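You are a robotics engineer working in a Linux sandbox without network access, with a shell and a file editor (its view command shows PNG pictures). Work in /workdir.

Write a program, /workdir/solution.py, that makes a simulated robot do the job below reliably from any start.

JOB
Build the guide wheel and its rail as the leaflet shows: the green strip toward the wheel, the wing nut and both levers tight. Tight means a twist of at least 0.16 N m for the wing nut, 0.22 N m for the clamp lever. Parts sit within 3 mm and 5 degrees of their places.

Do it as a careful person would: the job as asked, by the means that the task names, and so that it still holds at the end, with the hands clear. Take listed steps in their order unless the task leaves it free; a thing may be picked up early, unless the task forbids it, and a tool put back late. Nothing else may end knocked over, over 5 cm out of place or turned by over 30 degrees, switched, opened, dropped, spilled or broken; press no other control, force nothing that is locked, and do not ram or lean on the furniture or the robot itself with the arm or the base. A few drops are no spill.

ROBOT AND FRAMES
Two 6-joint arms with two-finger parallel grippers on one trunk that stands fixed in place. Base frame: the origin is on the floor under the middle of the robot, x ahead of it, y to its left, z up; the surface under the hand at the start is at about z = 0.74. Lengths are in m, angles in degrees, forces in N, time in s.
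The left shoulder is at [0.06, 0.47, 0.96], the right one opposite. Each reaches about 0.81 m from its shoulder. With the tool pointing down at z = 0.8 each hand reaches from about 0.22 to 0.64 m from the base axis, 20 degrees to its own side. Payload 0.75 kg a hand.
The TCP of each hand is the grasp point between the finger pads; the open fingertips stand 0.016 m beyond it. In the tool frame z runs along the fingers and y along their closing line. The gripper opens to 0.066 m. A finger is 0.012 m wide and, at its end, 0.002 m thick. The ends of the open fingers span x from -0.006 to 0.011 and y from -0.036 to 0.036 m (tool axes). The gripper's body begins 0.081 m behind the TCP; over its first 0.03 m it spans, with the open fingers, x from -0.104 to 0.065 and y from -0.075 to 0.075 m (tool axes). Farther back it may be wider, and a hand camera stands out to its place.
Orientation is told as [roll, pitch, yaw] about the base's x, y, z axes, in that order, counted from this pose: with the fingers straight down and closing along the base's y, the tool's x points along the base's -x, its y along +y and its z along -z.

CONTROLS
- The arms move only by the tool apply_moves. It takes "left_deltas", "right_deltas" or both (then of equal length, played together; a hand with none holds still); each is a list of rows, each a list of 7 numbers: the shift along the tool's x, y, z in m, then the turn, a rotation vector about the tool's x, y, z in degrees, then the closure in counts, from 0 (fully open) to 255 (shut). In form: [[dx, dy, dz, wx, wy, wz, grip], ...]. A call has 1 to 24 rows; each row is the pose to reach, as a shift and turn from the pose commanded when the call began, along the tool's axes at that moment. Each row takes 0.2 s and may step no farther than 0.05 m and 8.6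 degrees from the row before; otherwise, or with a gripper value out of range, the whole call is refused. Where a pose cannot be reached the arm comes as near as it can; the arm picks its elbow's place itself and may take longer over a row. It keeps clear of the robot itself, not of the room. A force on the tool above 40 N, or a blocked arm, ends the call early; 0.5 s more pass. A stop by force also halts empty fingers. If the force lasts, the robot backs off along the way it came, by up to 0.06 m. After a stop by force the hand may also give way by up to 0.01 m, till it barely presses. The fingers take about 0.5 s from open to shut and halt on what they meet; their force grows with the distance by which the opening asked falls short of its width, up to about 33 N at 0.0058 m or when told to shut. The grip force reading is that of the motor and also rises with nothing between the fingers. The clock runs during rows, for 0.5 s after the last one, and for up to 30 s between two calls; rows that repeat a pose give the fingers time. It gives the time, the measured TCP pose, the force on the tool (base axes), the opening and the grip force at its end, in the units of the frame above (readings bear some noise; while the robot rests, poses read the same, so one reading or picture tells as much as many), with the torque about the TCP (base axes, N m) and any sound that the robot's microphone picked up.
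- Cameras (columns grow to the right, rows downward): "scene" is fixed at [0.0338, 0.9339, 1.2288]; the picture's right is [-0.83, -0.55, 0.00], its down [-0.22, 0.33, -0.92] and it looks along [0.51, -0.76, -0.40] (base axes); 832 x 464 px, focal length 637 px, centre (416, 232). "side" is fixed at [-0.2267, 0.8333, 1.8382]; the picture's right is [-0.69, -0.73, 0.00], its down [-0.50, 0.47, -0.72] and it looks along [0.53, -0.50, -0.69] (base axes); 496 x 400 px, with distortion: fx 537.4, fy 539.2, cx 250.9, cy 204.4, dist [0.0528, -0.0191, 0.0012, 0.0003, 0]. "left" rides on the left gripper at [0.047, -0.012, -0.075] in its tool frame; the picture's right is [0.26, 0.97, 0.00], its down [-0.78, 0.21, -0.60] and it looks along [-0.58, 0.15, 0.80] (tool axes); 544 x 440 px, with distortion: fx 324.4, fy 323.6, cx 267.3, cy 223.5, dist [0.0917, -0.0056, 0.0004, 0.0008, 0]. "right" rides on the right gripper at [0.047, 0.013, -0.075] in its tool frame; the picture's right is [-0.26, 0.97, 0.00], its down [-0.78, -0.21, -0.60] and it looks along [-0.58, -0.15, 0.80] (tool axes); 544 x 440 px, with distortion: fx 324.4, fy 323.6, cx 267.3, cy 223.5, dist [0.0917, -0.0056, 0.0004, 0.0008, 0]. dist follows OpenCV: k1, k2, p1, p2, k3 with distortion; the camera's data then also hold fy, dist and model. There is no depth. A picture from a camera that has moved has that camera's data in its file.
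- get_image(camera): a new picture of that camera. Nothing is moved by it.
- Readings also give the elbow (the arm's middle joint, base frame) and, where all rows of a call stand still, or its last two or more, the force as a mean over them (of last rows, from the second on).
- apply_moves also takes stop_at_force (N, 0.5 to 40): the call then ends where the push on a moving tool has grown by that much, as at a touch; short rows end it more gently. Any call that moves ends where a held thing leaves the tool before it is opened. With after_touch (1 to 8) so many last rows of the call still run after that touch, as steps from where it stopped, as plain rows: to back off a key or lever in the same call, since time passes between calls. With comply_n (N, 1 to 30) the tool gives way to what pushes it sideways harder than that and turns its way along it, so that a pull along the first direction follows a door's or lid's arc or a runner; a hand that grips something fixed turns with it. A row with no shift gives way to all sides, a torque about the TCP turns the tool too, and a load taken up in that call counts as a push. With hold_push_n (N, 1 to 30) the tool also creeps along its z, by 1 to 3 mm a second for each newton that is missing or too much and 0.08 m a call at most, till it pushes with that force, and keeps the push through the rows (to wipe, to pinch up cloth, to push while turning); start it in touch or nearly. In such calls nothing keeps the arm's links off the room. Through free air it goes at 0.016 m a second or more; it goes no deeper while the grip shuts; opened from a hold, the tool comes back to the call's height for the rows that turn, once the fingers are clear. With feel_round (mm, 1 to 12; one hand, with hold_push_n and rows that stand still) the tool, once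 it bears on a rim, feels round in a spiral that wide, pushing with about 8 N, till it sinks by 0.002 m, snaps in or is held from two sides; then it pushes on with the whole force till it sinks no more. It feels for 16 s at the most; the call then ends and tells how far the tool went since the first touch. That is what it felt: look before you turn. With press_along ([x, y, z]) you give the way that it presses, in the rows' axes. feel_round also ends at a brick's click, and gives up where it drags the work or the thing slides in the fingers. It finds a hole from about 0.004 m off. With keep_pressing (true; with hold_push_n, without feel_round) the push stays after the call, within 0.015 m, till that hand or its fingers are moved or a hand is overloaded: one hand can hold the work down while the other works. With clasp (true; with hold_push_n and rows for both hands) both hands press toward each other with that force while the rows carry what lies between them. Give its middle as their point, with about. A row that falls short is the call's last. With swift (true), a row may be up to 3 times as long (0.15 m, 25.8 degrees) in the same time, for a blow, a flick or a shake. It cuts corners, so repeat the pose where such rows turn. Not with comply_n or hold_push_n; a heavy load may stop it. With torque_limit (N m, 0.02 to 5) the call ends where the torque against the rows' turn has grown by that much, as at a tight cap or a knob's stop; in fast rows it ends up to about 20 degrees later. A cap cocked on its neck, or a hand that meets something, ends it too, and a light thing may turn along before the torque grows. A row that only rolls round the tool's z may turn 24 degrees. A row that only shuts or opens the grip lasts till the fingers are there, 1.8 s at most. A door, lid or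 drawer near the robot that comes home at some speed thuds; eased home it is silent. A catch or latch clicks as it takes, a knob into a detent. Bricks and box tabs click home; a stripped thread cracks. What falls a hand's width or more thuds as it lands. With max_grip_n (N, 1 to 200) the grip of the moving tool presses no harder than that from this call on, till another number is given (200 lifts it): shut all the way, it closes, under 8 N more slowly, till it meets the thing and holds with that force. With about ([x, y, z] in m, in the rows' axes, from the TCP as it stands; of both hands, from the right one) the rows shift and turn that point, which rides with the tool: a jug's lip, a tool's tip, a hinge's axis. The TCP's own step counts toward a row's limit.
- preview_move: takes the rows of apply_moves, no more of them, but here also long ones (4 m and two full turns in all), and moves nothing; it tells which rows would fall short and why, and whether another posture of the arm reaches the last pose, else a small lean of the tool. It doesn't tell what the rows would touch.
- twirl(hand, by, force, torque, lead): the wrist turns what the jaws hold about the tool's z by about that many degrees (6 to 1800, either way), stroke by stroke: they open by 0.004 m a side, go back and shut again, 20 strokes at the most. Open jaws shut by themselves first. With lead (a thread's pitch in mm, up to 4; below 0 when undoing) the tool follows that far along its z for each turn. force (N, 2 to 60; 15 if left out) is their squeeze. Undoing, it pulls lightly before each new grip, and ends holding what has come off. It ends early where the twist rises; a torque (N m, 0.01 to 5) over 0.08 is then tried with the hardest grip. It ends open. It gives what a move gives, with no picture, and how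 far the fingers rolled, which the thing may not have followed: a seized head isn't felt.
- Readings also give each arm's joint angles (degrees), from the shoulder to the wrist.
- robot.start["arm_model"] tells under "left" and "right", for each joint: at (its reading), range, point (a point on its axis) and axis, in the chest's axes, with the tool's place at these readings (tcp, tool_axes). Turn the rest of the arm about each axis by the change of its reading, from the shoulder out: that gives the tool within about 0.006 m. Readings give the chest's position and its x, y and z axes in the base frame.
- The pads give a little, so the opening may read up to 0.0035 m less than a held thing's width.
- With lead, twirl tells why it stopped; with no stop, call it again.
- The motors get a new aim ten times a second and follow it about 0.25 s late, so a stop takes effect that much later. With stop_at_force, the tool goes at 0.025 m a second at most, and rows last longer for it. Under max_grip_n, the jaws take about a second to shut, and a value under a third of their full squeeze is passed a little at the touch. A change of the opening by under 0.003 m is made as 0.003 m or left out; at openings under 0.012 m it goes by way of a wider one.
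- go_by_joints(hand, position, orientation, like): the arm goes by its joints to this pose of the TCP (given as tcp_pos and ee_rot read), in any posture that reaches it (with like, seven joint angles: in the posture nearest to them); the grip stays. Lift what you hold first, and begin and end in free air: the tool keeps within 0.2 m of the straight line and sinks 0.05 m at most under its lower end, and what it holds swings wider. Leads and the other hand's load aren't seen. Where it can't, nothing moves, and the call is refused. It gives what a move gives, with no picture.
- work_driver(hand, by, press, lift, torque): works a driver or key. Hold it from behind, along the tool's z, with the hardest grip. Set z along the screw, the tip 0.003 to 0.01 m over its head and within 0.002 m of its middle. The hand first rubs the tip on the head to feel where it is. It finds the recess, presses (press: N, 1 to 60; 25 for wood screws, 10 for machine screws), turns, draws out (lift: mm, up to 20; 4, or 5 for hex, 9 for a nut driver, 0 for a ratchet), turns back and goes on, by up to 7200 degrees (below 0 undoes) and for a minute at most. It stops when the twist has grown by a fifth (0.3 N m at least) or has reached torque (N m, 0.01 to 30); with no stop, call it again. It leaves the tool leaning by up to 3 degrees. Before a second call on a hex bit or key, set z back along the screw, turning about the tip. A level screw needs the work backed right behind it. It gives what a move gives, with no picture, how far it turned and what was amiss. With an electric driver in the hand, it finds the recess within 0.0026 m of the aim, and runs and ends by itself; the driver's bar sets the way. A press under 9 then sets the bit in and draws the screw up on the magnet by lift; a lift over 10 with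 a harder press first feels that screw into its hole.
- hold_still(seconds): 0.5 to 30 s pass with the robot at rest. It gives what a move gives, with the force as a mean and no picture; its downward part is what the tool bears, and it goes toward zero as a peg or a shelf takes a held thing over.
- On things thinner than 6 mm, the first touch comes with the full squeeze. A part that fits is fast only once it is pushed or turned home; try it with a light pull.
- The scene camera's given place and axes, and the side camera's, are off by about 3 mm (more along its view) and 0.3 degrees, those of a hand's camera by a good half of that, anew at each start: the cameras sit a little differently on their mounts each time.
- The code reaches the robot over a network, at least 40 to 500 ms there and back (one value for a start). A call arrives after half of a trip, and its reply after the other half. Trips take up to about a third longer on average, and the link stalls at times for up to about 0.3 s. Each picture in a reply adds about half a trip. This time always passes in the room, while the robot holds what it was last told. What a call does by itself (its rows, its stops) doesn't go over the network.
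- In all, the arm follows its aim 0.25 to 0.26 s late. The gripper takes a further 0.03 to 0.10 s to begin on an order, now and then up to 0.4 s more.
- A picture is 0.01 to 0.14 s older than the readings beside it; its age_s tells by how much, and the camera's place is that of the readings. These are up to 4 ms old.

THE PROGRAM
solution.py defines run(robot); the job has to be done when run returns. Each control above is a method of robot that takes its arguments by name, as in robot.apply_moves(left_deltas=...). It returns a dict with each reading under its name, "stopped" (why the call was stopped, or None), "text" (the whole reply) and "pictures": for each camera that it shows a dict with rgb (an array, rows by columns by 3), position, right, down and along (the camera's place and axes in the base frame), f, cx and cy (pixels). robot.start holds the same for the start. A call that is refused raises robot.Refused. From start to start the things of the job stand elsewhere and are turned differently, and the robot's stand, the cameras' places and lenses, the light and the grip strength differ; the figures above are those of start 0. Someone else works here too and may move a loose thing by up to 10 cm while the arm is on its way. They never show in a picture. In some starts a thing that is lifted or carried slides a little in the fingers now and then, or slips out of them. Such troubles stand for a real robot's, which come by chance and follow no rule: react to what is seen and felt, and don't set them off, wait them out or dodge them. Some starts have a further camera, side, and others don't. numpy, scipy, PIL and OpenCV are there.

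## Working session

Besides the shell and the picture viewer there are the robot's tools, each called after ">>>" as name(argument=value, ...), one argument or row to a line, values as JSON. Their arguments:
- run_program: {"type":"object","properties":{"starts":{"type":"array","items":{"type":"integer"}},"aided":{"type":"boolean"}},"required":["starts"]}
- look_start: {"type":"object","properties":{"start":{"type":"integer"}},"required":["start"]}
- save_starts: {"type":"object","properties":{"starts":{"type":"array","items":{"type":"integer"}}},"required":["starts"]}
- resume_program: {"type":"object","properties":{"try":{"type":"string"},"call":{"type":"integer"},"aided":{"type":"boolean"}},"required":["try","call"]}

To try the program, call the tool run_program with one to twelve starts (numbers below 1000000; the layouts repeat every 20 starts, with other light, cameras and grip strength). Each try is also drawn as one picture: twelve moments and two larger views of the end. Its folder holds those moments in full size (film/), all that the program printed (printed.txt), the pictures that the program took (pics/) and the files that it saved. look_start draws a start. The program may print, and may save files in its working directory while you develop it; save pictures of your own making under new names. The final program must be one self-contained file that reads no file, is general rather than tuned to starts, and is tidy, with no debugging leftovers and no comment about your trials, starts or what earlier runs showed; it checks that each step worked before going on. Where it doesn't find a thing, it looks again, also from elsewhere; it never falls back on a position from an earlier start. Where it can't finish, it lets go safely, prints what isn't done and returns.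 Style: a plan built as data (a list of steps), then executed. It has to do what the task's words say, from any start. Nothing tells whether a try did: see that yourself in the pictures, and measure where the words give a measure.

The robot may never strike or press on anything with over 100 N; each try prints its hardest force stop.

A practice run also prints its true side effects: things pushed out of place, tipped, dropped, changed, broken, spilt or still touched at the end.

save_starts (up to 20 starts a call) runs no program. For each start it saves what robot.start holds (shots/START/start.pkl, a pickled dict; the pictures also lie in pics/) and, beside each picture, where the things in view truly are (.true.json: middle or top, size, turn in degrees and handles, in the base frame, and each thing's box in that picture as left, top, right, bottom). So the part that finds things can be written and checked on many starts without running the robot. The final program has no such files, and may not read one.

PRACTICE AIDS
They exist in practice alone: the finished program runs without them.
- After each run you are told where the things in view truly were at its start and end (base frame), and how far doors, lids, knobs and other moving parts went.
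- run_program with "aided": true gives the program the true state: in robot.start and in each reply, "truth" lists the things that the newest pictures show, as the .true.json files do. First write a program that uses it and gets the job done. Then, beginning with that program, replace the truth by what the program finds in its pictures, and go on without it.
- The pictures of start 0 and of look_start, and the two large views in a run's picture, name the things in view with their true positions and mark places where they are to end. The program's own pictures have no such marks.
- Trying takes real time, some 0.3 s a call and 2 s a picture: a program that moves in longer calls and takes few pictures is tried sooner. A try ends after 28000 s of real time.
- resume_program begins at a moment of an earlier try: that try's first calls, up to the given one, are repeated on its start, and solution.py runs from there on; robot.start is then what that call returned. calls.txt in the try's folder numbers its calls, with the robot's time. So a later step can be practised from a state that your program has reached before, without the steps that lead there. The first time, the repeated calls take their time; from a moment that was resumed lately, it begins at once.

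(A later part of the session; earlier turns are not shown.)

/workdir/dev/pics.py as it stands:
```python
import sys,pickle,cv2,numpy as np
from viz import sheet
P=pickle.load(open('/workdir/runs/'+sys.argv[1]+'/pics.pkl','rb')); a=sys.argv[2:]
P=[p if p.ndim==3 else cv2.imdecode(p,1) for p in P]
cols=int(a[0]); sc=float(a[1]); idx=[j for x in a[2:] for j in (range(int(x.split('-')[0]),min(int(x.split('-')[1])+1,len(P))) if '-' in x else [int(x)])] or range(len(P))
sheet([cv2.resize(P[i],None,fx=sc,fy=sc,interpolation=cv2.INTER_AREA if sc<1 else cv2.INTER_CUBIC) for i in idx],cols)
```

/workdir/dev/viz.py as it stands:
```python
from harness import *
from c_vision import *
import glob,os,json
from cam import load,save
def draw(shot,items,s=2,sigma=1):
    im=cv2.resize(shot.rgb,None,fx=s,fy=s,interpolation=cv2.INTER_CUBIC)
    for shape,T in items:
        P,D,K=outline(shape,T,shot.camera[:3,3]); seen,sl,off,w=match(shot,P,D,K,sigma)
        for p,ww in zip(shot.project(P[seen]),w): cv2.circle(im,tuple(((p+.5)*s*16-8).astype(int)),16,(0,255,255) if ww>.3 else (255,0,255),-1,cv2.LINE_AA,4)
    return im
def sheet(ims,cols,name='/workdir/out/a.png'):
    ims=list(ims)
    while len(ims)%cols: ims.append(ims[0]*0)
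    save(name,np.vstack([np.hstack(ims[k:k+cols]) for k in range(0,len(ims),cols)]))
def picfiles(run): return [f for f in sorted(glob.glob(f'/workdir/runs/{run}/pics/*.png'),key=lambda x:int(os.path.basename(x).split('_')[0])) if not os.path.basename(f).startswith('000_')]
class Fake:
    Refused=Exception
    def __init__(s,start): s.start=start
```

```bash
cd /workdir && dev/st 059_start315 11 0 120 'TROUBLE|come_to|settle|see|STEP|jaws|lift|lay|carry'; python3 dev/pics.py 059_start315 3 0.7
```

```text
STEP 11 make way for the rail cpu 3
 see 0 s2 lying lever 0.71/133 [4.4 10.1 -2.6] [0.3 -1.2 -0.1] at [641.1 -85.7 758.2] yaw 156
jaws r n797 t1134 tcp [624.9 -128.9 816.6] err [1.7 -1.1 0.2] [-0.1 -0.4 -0.2] F [-3.1, -1.3, 3.6] w43 
come_to r n798 t1136 tcp [646.9 -83.5 793.4] err [0.7 -0.2 0.2] [-0.1 0.2 -0.2] F [-18.7, -7.3, 5.4] w43 
 see 1 s3 lying lever 0.61/187 [-0.1 0.2 -0.] [0.1 0.7 -0.1] at [641.1 -85. 758.1] yaw 156
TROUBLE n800 make way for the rail the right arm cannot reach a pose < joints_for:99 commands:169 send:266 play:275 play:185
jaws r n802 t1140 tcp [647.2 -82.5 794.8] err [0. 0.7 0.9] [0.2 -0.1 0.1] F [6.1, 3.2, -1.6] w43 
jaws r n804 t1145 tcp [630. -130.2 839.9] err [-2.3 0.5 -1.6] [0.1 0.4 0.] F [1.6, 0.1, 0.4] w66 
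 see 2 s9 lying lever 0.71/135 [-0.1 -0. 0.2] [-0.6 -1.2 0.9] at [640.9 -85.3 758.5] yaw 156
jaws r n838 t1191 tcp [625.4 -129.5 816.6] err [-0.1 -1.2 -1.6] [-0.2 -0. -0.2] F [-1.6, -1.3, 3.1] w42 
come_to r n839 t1192 tcp [642.6 -82. 786.9] err [0. 1.4 1.9] [-0. 0. 0.1] F [-18.6, -7.4, 5.1] w42 
 see 3 s10 lying lever 0.61/205 [0. 0. -0.] [0.4 0.5 -0.7] at [641.3 -84.8 757.8] yaw 156
come_to r n842 t1196 tcp [643.6 -82. 777.8] err [0.5 1. 0.6] [0.2 -0.2 -0.1] F [-9.8, -5.1, 5.7] w42 
settle r n843 t1197 tcp [643.1 -81.8 771.] err [0. 1.1 0.8] [0.3 -0.4 -0.1] F [-10.0, -4.5, 6.1] w42 
jaws r n845 t1200 tcp [643.2 -81.6 771.] err [0.1 0.2 -0.] [0.1 0. -0.1] F [0.6, -0.7, -0.8] w31 
lift r n846 t1201 tcp [641.9 -82.8 797.3] err [-1.2 -1.1 -3.6] [-0.1 0.2 -0.] F [20.4, 9.1, -11.3] w31 part [639.6 -85.7 44.2]
 see 4 s11 hold lever 0.90/121 [0.1 0.5 -1.] [-0.1 0.3 0.2] at [639.2 -85.4 784.7] yaw 155
carry r n849 t1211 tcp [473.3 -259.5 802.4] err [3.8 3.8 2.3] [0.1 0.1 -1.4] F [-4.6, -0.1, 2.7] w31 part [474.3 -263. 49.4]
carry r n850 t1212 tcp [469.9 -262.3 800.5] err [0.4 1. 0.4] [-0. 0.1 -0.1] F [-0.2, 1.1, 1.8] w31 part [471. -265.8 47.6]
 see 5 s12 hold lever 0.63/123 [-0. 0.7 1.1] [-0.4 1. -0.6] at [470.1 -265. 786.6] yaw -144
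lay r n853 t1217 tcp [468.7 -262.6 779.7] err [-0.6 0.8 0.5] [-0. 0.1 0.3] F [-1.1, 0.3, 4.2] w31 part [469.5 -264.9 26.1]
lay r n854 t1218 tcp [469.6 -262.7 771.4] err [0.3 0.7 1.1] [0.1 -0.2 0.1] F [-13.1, -2.0, 6.7] w31 part [470.5 -264.9 17.8]
jaws r n856 t1221 tcp [470.3 -262.5 771.6] err [0.7 0.1 0.3] [0.1 -0.1 -0.] F [2.1, 0.3, -1.1] w41 part [471.3 -264.8 18.1]
jaws r n858 t1225 tcp [500. -301.9 818.1] err [0.1 -0.2 -1.2] [0.1 -0.4 0.4] F [1.0, -0.3, 0.3] w66 
 see 6 s13 lying lever 0.71/136 [6.2 -9.1 -1.3] [-2.1 -4.3 1.3] at [468.4 -269.3 759.] yaw -145
```

View /workdir/out/a.png

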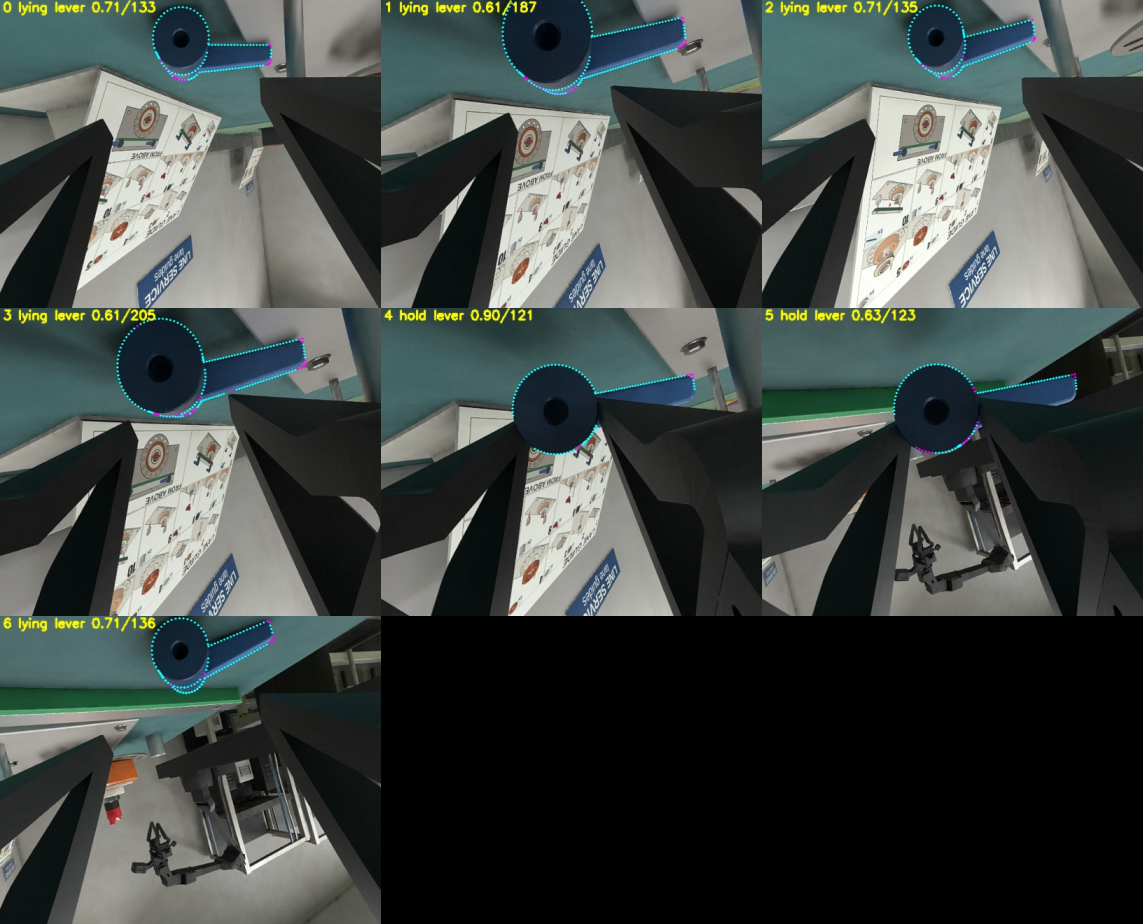

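```bash
cd /workdir/dev && grep "^settle" ../runs/058_*/log.txt ../runs/05[1-7]_*/log.txt | python3 -c "
import sys,re,numpy as np
for l in sys.stdin:
    e=np.linalg.norm([float(x) for x in re.search(r'err \[([^\]]*)\]',l).group(1).split()])
    if e>11: print(l.split('/')[2],re.search(r' n\d+',l).group(0),round(e),end='; ')
"; echo; cat ../src/l_screws.py ../src/k_rail.py
```

```text
058_start300  n1129 11; 058_start300  n1215 16; 058_start300  n1216 17; 058_start300  n1275 21; 058_start300  n1276 21; 058_start300  n1277 16; 058_start300  n1278 16; 058_start300  n1279 25; 058_start300  n1385 16; 058_start300  n1387 19; 058_start300  n1388 20; 058_start300  n1389 16; 058_start315  n802 39; 058_start315  n803 40; 058_start315  n804 40; 058_start315  n805 41; 058_start315  n806 34; 058_start315  n807 32; 058_start315  n946 21; 058_start315  n947 20; 058_start315  n948 20; 058_start315  n949 20; 058_start315  n950 22; 058_start315  n951 23; 058_start319  n1271 12; 058_start319  n1272 17; 051_start200  n489 12; 051_start200  n512 23; 051_start200  n513 18; 051_start200  n514 16; 051_start200  n572 15; 051_start200  n574 11; 051_start200  n601 14; 051_start200  n704 16; 051_start218  n650 12; 051_start218  n887 13; 056_start208  n1513 16; 
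from k_rail import *  # DEV


# ---------------------------------------------------------------- the wing nut and the levers

PITCH = 1.25 * MM
FORK_OPENING, ASTRAY = 30 * MM, 11 * MM
FORK_START, FORK_END = -105 * DEG, 160 * DEG
NUT_RUBS, NUT_TIGHT = 0.2, 0.8
HANDLE_HEIGHT = 38.5 * MM
CRANK_STEP = 20 * DEG
LEVER_RUBS, LEVER_TIGHT = 0.28, 0.65
PINCH_OPENING = 44 * MM
Crank = namedtuple("Crank", "radius lean depth")
CRANKS = [(((46 - radius) / 10) ** 2 + (lean / 30) ** 2 + (10 - depth) / 3, Crank(radius * MM, lean * DEG, depth * MM))
          for radius in range(31, 50, 3) for lean in range(15, 61, 3) for depth in (10, 7, 4)]


def fingertip(crank):
    """The point between the shut fingers that is kept level with a lever's handle."""
    return np.array([3.5 * MM, 0, 15.9 * MM - crank.depth])


class ScrewFitter(RailFitter):
    """Starts the nut and the levers on their threads, runs them down and tightens them."""

    def start_thread(self, place):
        """Sets a part on its post, turns it a little, and lets go once a light pull does not lift it."""
        if self.room.at(place):
            return
        arm = self.fetch(place)
        thing, holes = arm.thing, {arm: MIDDLE}
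        seated, tip = self.offer(arm, place)
        turned = seated @ pose(R=rz(-SWING))
        for _ in range(3):
            self.enter(holes, seated, tip)
            arm.play(between(raised(seated, tip - PRESS), raised(turned, tip - PRESS), 0, 8) @ inv(arm.held))
            height = self.heights(holes, seated)[arm]
            with contextlib.suppress(Halt):
                self.rig.send({arm: arm.line(raised(turned, height + 8 * MM) @ inv(arm.held), count=4)})
            if self.heights(holes, seated)[arm] < height + 3 * MM:
                self.release(arm)
                self.check_post(arm, thing, place, [height])
                thing.place = place
                return
            self.bring(holes, raised(turned, tip + HOVER), 4)
            arm.play(between(raised(turned, tip + HOVER), raised(seated, tip + HOVER), 0, 8) @ inv(arm.held))
        raise Trouble(f"the {thing.kind} does not take its thread")

    def check_screw(self, arm, thing):
        """Sees how far a part on its thread is turned, and returns its height over its seat."""
        height = thing.pose[2, 3] - self.room.over(thing.place.post, thing.place.seat)[2]
        return self.check_post(arm, thing, thing.place, [height])

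    def stroke(self, arm, fork, start, left):
        """Rolls the half open fingers from a start angle on, pushing the nut's wings; returns the twist at the end."""
        rest, twist = arm.aim[5], 0
        arm.roll(start)
        arm.jaws(FORK_OPENING)
        with contextlib.suppress(Halt):
            while arm.aim[5] - rest < FORK_END - DEG and twist < NUT_TIGHT and arm.off(fork, MIDDLE) < ASTRAY:
                step = 3 * DEG if twist > NUT_RUBS else 60 * DEG if left > 2.5 * MM else 15 * DEG
                arm.roll(min(step, rest + FORK_END - arm.aim[5]))
                twist = -arm.torque @ arm.tool[:3, 2]
            arm.roll(-15 * DEG)
        if astray := arm.off(fork, MIDDLE) > ASTRAY / 2:
            arm.relax()
        arm.jaws(JAW)
        if astray:
            arm.slide(backed(arm.tool, 30 * MM), 10 * MM)
        arm.roll(rest - arm.aim[5])
        return twist

    def turn_nut(self, place):
        """Turns the wing nut by half turns, with the fingers as a fork on its wings."""
        nut = self.room.at(place)
        arm = self.nearest_arm(nut.pose[:3, 3])
        azimuth = bearing(arm, nut.pose[:3, 3])

        def fork(lean):
            return backed(pose(nut.pose[:3, 3] + UP * 9 * MM, leaning(azimuth, lean)), 12 * MM)

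        lean = min(np.arange(10, 36, 2) * DEG, key=lambda lean: follow(arm, [fork(lean)], 3) + (lean / (10 * DEG)) ** 2)
        self.call_up(arm, backed(fork(lean), 30 * MM))
        self.check_screw(arm, nut)
        for _ in range(24):
            arm.settle(fork(lean), PAD, 2 * MM)
            left = self.check_screw(arm, nut)
            twist = self.stroke(arm, fork(lean), FORK_START + (azimuth - yaw_of(nut.pose) - FORK_START) % np.pi, left)
            if twist >= NUT_TIGHT:
                break
        arm.slide(backed(fork(lean), 30 * MM))
        if twist < NUT_TIGHT or self.check_screw(arm, nut) > HOME:
            raise Trouble("the wing nut does not get tight on its seat")

    def crank_pose(self, arm, lever, crank, angle):
        point = lever.pose[:3, 3] + rz(angle) @ [crank.radius, 0, HANDLE_HEIGHT]
        return pose(point, leaning(bearing(arm, lever.pose[:3, 3]), crank.lean)) @ pose(-fingertip(crank))

    def best_crank(self, arm, lever, angle):
        """How the shut fingers best stand beside a lever at an angle round it, if they can."""
        planner = Planner(self.room, self.arms, lever)
        solids = Solids([*planner.others, (lever.shape[:-1], raised(lever.pose, 5 * MM))])
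        tools = [self.crank_pose(arm, lever, crank, angle) for _, crank in CRANKS]
        costs = follow(arm, [tools]) + [cost for cost, _ in CRANKS]
        i = cheapest(zip(costs, range(len(tools))), lambda i: planner.crowding(arm, [tools[i]], 0, solids) / 2)[1]
        return None if i is None else CRANKS[i][1]

    def crank_round(self, arm, lever, angle, cranks, left):
        """Pushes a lever's handle clockwise from an angle on, for two turns at most; tells whether it got tight."""
        def after(gone):
            index, part = divmod(gone / CRANK_STEP + 1e-6, 1)
            crank = Crank(*np.array([cranks[int(min(index + i, len(cranks) - 1))] for i in (0, 1)]).T @ [1 - part, part])
            return crank, raised(self.crank_pose(arm, lever, crank, angle - gone), -PITCH * gone / (2 * np.pi))

        gone, twist, end = 0, 0, (len(cranks) - 1) * CRANK_STEP
        crank, goal = after(gone)
        self.travel(arm, raised(goal, 30 * MM))
        arm.jaws(0)
        arm.slide(raised(goal, 10 * MM), 5 * MM)
        arm.settle(goal, fingertip(crank), 2 * MM)
        while gone < end - DEG and twist < LEVER_TIGHT:
            step = CRANK_STEP / (4 if twist > LEVER_RUBS else 2 if left - PITCH * gone / (2 * np.pi) < PITCH else 1)
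            gone = min(gone + step, end)
            crank, goal = after(gone)
            try:
                (self.rig.send if twist > LEVER_RUBS else self.rig.play)({arm: arm.line(goal, 8 * MM)})
            except Halt:
                twist = LEVER_TIGHT
            outward = (put(arm.tool, fingertip(crank)) - lever.pose[:3, 3]) * [1, 1, 0]
            if twist < LEVER_TIGHT:
                twist = arm.push(fingertip(crank), np.cross(unit(outward), UP)) * np.linalg.norm(outward)
            arm.trim[2] = np.clip(arm.trim[2] + 0.25 * (goal - arm.tool)[2, 3], -3 * MM, 3 * MM)
            if twist > LEVER_RUBS:
                arm.trim = arm.trim - 0.5 * unit(outward) * max(np.linalg.norm(outward) - crank.radius - 2 * MM, 0)
            self.note(arm, lever, crank, angle - gone, outward, twist)  # DEV
        trailing = wrap(np.arctan2(outward[1], outward[0]) - (angle - gone))
        arm.slide(after(max(gone - trailing - CRANK_STEP / 2, 0))[1], 8 * MM)
        arm.slide(raised(arm.tool_at(arm.aim), 30 * MM), 10 * MM)
        arm.jaws(JAW)
        return twist >= LEVER_TIGHT

    def best_swing(self, arm, lever):
        """The poses through which the hand can best swing clockwise while it pinches a lever's body."""
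        planner, azimuth = Planner(self.room, self.arms, lever), bearing(arm, lever.pose[:3, 3]) / DEG
        handle = Solids([(lever.shape[-1:], raised(lever.pose, 3 * MM))])
        swings = [((end - start) / 10, [backed(pose(lever.pose[:3, 3]) @ pinch(12, azimuth + turn, lean), 2 * MM)
                                        for turn in np.linspace(start, end, 7)])
                  for start in range(20, -1, -10) for end in range(-15, -31, -5) for lean in range(42, 64, 3)]
        way = cheapest([(follow(arm, way) + cost, way) for cost, way in swings],
                       lambda way: planner.crowding(arm, way, PINCH_OPENING, planner.solids)
                       + planner.crowding(arm, way[:1], PINCH_OPENING, handle))[1]
        if way is None:
            raise Trouble("the fingers cannot get at a lever")
        return way

    def swing(self, arm, lever):
        """Turns a lever on by its body, where its handle is out of reach; the fingers slip on one that is tight."""
        way = self.best_swing(arm, lever)
        self.travel(arm, backed(way[0], 70 * MM))
        arm.jaws(PINCH_OPENING)
        arm.slide(backed(way[0], 10 * MM), 8 * MM)
        arm.settle(way[0], PAD, 2 * MM)
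        arm.jaws(0)
        with contextlib.suppress(Halt):
            self.rig.send({arm: way[1:]})
        arm.relax()
        arm.jaws(PINCH_OPENING)
        arm.slide(backed(arm.tool, 70 * MM), 8 * MM)
        arm.jaws(JAW)

    def push_on(self, arm, lever, left):
        """Turns a lever on, by its handle if that can be followed for a good way; tells whether it pushed hard."""
        for lead in (2.5, 1.5):
            angle = yaw_of(lever.pose) + lead * CRANK_STEP
            cranks = list(itertools.takewhile(bool, (self.best_crank(arm, lever, angle - i * CRANK_STEP) for i in range(18))))
            if len(cranks) > 5:
                return self.crank_round(arm, lever, angle, (cranks * 3)[:39] if len(cranks) == 18 else cranks, left)
        self.swing(arm, lever)
        return True

    def turn_lever(self, place):
        """Turns a lever till it is on its seat and a further hard push no longer turns it."""
        lever, arm, pushes = self.room.at(place), self.arms[place.post], 0
        for _ in range(40):
            self.face(arm, lever.pose[:3, 3] + UP * 25 * MM, 0.17, 15, lowest=0)
            before = yaw_of(lever.pose)
            left = self.check_screw(arm, lever)
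            if left < HOME and pushes > 1 and abs(wrap(yaw_of(lever.pose) - before)) < 10 * DEG:
                return
            pushes = pushes + 1 if self.push_on(arm, lever, left) else 0
        raise Trouble("a lever does not get tight on its seat")
from j_handling import *  # DEV


# ---------------------------------------------------------------- the rail

RAIL_TIP = POSTS[RAIL.post][2] - RAIL.seat
RAIL_READY = pose([-0.135, 0, 0], ACROSS)


def end_grasp(arm, lean):
    """A pinch near the arm's own end of the rail, with the fingers leaning toward its middle."""
    hold = pose([arm.sign * 133 * MM, 4.3 * MM, 0]) @ pinch(13.5, 90 + 90 * arm.sign, lean)
    return Grasp(hold, 35 * MM, 56 * MM, 45 * MM, ((lean - 25) / 15) ** 2, "end")


def entry(roll):
    """The height over its seat that the rail gets down to while it is rolled."""
    return max(RAIL_TIP - 2.5 * MM - (9.2 * np.cos(roll) - 8.2) * MM / (np.sin(roll) + 1e-9), 0)


class RailFitter(Handler):
    """Lays the rail ready in front of the wheel, and lifts it onto the studs with both hands."""

    def rail_way(self, lying, goal):
        """The rail's poses from where it lies, over the wheel, to above the studs."""
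        over = [pose(put(self.room.plate, [x, 0, 0.165]), goal[:3, :3]) for x in (-0.06, 0.06)]
        return through([raised(lying, LIFT), raised(lying, 0.14), *over, raised(goal, RAIL_TIP + HOVER)], 12 * MM)

    def rail_plan(self, planner, lying):
        """Grasps and goal: where the studs are far off, the rail is rolled toward the robot as far as need be."""
        for roll in np.arange(0, 27, 1.5) * DEG:
            goal = self.room.seated(RAIL) @ pose(R=rx(-roll))
            way = np.array([lying, *self.rail_way(lying, goal), raised(goal, entry(roll))])
            grasps = {arm: cheapest([(grasp.cost + follow(arm, way @ grasp.hold), grasp)
                                     for grasp in (end_grasp(arm, lean) for lean in range(20, 56, 5))],
                                    lambda grasp: planner.crowding(arm, approach(lying @ grasp.hold), grasp.opening,
                                                                   planner.solids))[1]
                      for arm in self.arms.values()}
            if all(grasps.values()):
                return grasps, goal
        return None

    def rail_move(self, planner):
        """A move that lays the rail where both hands can take it, with the green strip toward the robot."""
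        for y in (0, -0.03, 0.03, -0.06, 0.06):
            goal = moved(self.room.plate @ RAIL_READY, [0, y, 0])
            if planner.solids.gap(put(goal, planner.thing.skin)) > 0.01 and self.rail_plan(planner, goal):
                if move := planner.staging([goal])[1]:
                    return move
        return None

    def ready_rail(self, rail):
        """Gets the rail to lie ready, and returns the plan for going on with both hands."""
        for _ in range(4):
            planner = Planner(self.room, self.arms, rail)
            off = np.abs(twist_to(self.room.plate @ RAIL_READY, rail.pose))
            if off[:3].max() < 12 * DEG and off[3:].max() < 0.07 and (plan := self.rail_plan(planner, rail.pose)):
                return plan
            if move := self.rail_move(planner):
                self.shift(rail, move)
            else:
                self.make_room([rail], self.rail_move)
        raise Trouble("the rail cannot be laid ready")

    def take_rail(self, rail, grasps):
        self.in_work, self.bound_for, seen = rail, None, {}
        for arm in grasps:
            self.park(arm)
        for arm, grasp in grasps.items():
            self.travel(arm, approach(rail.pose @ grasp.hold)[0])
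        for arm, grasp in grasps.items():
            self.come_to(arm, rail, grasp)
            seen[arm] = rail.pose
        for arm in grasps:
            rail.pose = seen[arm]
            self.shut(arm, rail)
            arm.load = WEIGHTS["rail"] / 2
        self.rig.play({arm: between(arm.tool, raised(arm.tool, LIFT), 0, 4) for arm in grasps})
        for arm in grasps:
            self.check_hold(arm)

    def check_holds(self, holes):
        """Two hands on the rail have to agree on where it is lengthwise."""
        super().check_holds(holes)
        poses = {arm: arm.tool @ arm.held for arm in holes}
        middle = np.mean([T[:3, 3] for T in poses.values()], 0)
        for arm, T in poses.items():
            arm.held = arm.held @ pose([put(inv(T), middle)[0], 0, 0])

    def seat_rail(self, goal, seated):
        """Gets the rail onto both studs and down them; a hand that cannot follow it down lets go."""
        holes = {arm: np.array([arm.sign * HOLE, 0, 0]) for arm in self.arms.values()}
        self.enter(holes, goal, RAIL_TIP)
        level = np.array([raised(seated, RAIL_TIP - PRESS), seated])
        for arm in self.arms.values():
            if follow(arm, level @ arm.grasp.hold) == np.inf:
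                self.release(arm)
                del holes[arm]
        if holes:
            self.bring(holes, level[0], 4)
            self.lower(holes, seated)
        for arm in holes:
            self.release(arm)

    def check_rail(self, rail, arms):
        """Sees that the ends of the rail lie on their sleeves."""
        seated = self.room.seated(RAIL)
        for arm in arms:
            fit = self.fit(self.look(arm), rail, seated, spread([3, 1, 0.3], [1, 1, 3]), 8)
            hole = [arm.sign * HOLE, 0, 0]
            if fit.score < 0.4 or np.abs(put(fit.pose, hole) - put(seated, hole)).max() > 5 * MM:
                raise Trouble("the rail does not lie on its sleeves")
        rail.pose = seated

    def fit_rail(self, place):
        if self.room.at(place):
            return
        if not self.room.loose("rail"):
            raise Trouble("the rail is not found")
        rail, = self.room.loose("rail")
        self.clear_way(RAIL)
        grasps, goal = self.ready_rail(rail)
        self.trail = np.array([rail.pose, *self.rail_way(rail.pose, goal)])
        self.take_rail(rail, grasps)
        self.rig.play({arm: self.trail[1:] @ inv(arm.held) for arm in grasps})
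        self.bound_for = place
        self.seat_rail(goal, self.room.seated(RAIL))
        self.check_rail(rail, grasps)
        rail.place = place

    def take_rail_back(self, arms):
        """Lays the rail down where it was taken, going back the way that it came."""
        now, self.bound_for = arms[0].tool @ arms[0].held, None
        way = through([now, *self.trail[nearest(self.trail, now)::-1]], 13 * MM)
        self.rig.play({arm: way @ inv(arm.held) for arm in arms})
        for arm in arms:
            self.release(arm)
```

```bash
cd /workdir/dev && grep -n "STEP 1[01]" ../runs/058_start300/log.txt; grep -E " n12(1[2-9]|20|7[2-9]|8[0-3]) | n13(8[3-9]|9[0-2]) " ../runs/058_start300/log.txt | sed 's/ T \[[^]]*\]//; s/  */ /g' | cut -c1-150; echo; grep -h "^come_to" ../runs/058_*/log.txt ../runs/05[1-7]_*/log.txt | python3 -c "
import sys,re,numpy as np
v=[np.linalg.norm([float(x) for x in re.search(r'err \[([^\]]*)\]',l).group(1).split()]) for l in sys.stdin]
print(len(v),np.percentile(v,[50,90,99]).round(1),np.sort(v)[::-1][:20].round())"
```

```text
453:STEP 10 tighten the wing nut cpu 63
681:STEP 11 make way for the rail cpu 78
go travel l n1212 [-24. 59. -61. -1. 68. 2.] [0.67 0.19 0.9 ] |F| 14 
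jaws l n1213 t1737 tcp [659.7 198.6 884.9] err [-0.4 1.7 -4. ] [-0. 0.4 -0.1] F [-2.9, 1.4, 2.6] w 0.0 
crank_round l n1214 t1739 tcp [660.4 198.8 863. ] err [ 0.3 2. -5.9] [ 0.3 0.6 -0. ] F [5.3, -2.8, 2.0] w 0.0 
settle l n1215 t1740 tcp [658.4 199.9 843.7] err [ -1.8 3.1 -15.1] [0.5 1.2 0.1] F [19.4, -8.7, -0.5] w 0.0 
settle l n1216 t1742 tcp [663.9 194.6 874.9] err [ 3.8 -2.2 16. ] [-0.4 -1. 0.1] F [-11.8, 5.9, -3.5] w 0.0 
settle l n1217 t1742 tcp [659.5 196.7 856.7] err [-0.6 -0.2 -2.2] [ 0. -0.1 0.2] F [28.7, -12.4, -2.6] w 0.0 
settle l n1218 t1744 tcp [659.7 196.5 861.7] err [-0.4 -0.4 2.8] [-0.1 -0.2 0.2] F [-15.8, 7.0, 1.2] w 0.0 
settle l n1219 t1744 tcp [659.8 196.6 859.2] err [-0.4 -0.3 0.4] [-0.1 -0.2 0.2] F [7.3, -3.2, 3.3] w 0.0 
go relax l n1220 [-25. 58. -55. -1. 62. 2.] [0.67 0.18 0.89] |F| 19 
jaws l n1272 t1813 tcp [661.2 198.5 877.6] err [ 0.2 2.5 -8.6] [0.2 0.5 0. ] F [11.9, -4.8, 2.9] w 0.0 
crank_round l n1273 t1815 tcp [659.6 199.1 853.5] err [ -1.5 3.1 -12.7] [0.3 0.9 0.2] F [6.3, -2.4, -1.1] w 0.0 
settle l n1274 t1816 tcp [660.6 199. 846.4] err [-0.5 3. -9.8] [0.1 0.7 0.3] F [13.5, -5.4, 2.4] w 0.0 
settle l n1275 t1817 tcp [664.7 193.9 876.8] err [ 3.7 -2.1 20.6] [-0.5 -1.2 0.2] F [-17.3, 8.4, -1.2] w 0.0 
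settle l n1276 t1818 tcp [655.6 196.2 835.8] err [ -5.4 0.1 -20.4] [ 0.5 1.5 -0.4] F [24.2, -11.2, -2.1] w 0.0 
settle l n1277 t1819 tcp [664.4 194.8 871.9] err [ 3.4 -1.3 15.7] [-0.2 -1.1 0.1] F [-12.5, 5.7, -3.0] w 0.0 
settle l n1278 t1820 tcp [656.9 196.8 841.1] err [ -4.1 0.7 -15.1] [ 0.6 1.3 -0.1] F [19.5, -9.0, -0.9] w 0.0 
settle l n1279 t1821 tcp [665.7 193. 881.1] err [ 4.7 -3. 24.8] [-0.7 -1.4 -0.2] F [-2.4, 1.7, 1.5] w 0.0 
go relax l n1280 [-25. 59. -61. -2. 65. 2.] [0.68 0.18 0.91] |F| 18 
crank n1281 aim 55 at 55 r 43/43 lean 24 d 10 z -2.2 twist 0.01 [ 5.1 -2.1 3.1]
crank n1282 aim 35 at 40 r 43/43 lean 27 d 10 z -4.3 twist 0.10 [-16.1 9.4 1.8]
crank n1283 aim 15 at 23 r 47/46 lean 30 d 10 z 2.5 twist 0.13 [ 2.3 0.6 -3.8]
crank_round l n1383 t1943 tcp [654.1 202.9 862.3] err [ 0.2 1.2 -1.9] [-0.1 0.1 0.1] F [28.0, -12.4, -1.4] w 0.0 
settle l n1384 t1944 tcp [652.5 203.9 844.6] err [-1.4 2.2 -9.5] [0.3 0.6 0.1] F [12.7, -5.4, 1.4] w 0.0 
settle l n1385 t1945 tcp [656.2 199.5 869.6] err [ 2.3 -2.1 15.4] [-0.5 -0.9 0.1] F [-6.4, 2.8, -1.2] w 0.0 
settle l n1386 t1946 tcp [652.3 201.5 846.8] err [-1.6 -0.1 -7.4] [0.2 0.4 0.1] F [10.3, -4.9, 2.2] w 0.0 
settle l n1387 t1947 tcp [656.2 199.3 873. ] err [ 2.3 -2.3 18.8] [-0.5 -1.1 -0. ] F [-15.3, 6.6, -2.6] w 0.0 
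settle l n1388 t1948 tcp [648.7 203.3 835. ] err [ -5.2 1.7 -19.2] [ 0.6 1.5 -0.1] F [23.8, -11.3, -2.5] w 0.0 
settle l n1389 t1949 tcp [656.2 201. 870. ] err [ 2.3 -0.7 15.9] [-0.4 -0.8 0.1] F [-9.5, 4.7, -0.9] w 0.0 
go relax l n1390 [-25. 60. -60. -1. 67. 2.] [0.67 0.19 0.9 ] |F| 6 
crank n1391 aim 76 at 78 r 46/46 lean 21 d 10 z -2.7 twist 0.04 [ 30. -12.5 -2.4]
crank n1392 aim 66 at 67 r 46/46 lean 24 d 10 z -1.0 twist 0.01 [ 28.7 -12.6 -2.6]

872 [1.3 2.5 5.6] [32. 28. 25. 22. 20. 18.  7.  7.  6.  5.  5.  5.  5.  5.  5.  4.  4.  4.
  4.  4.]
```

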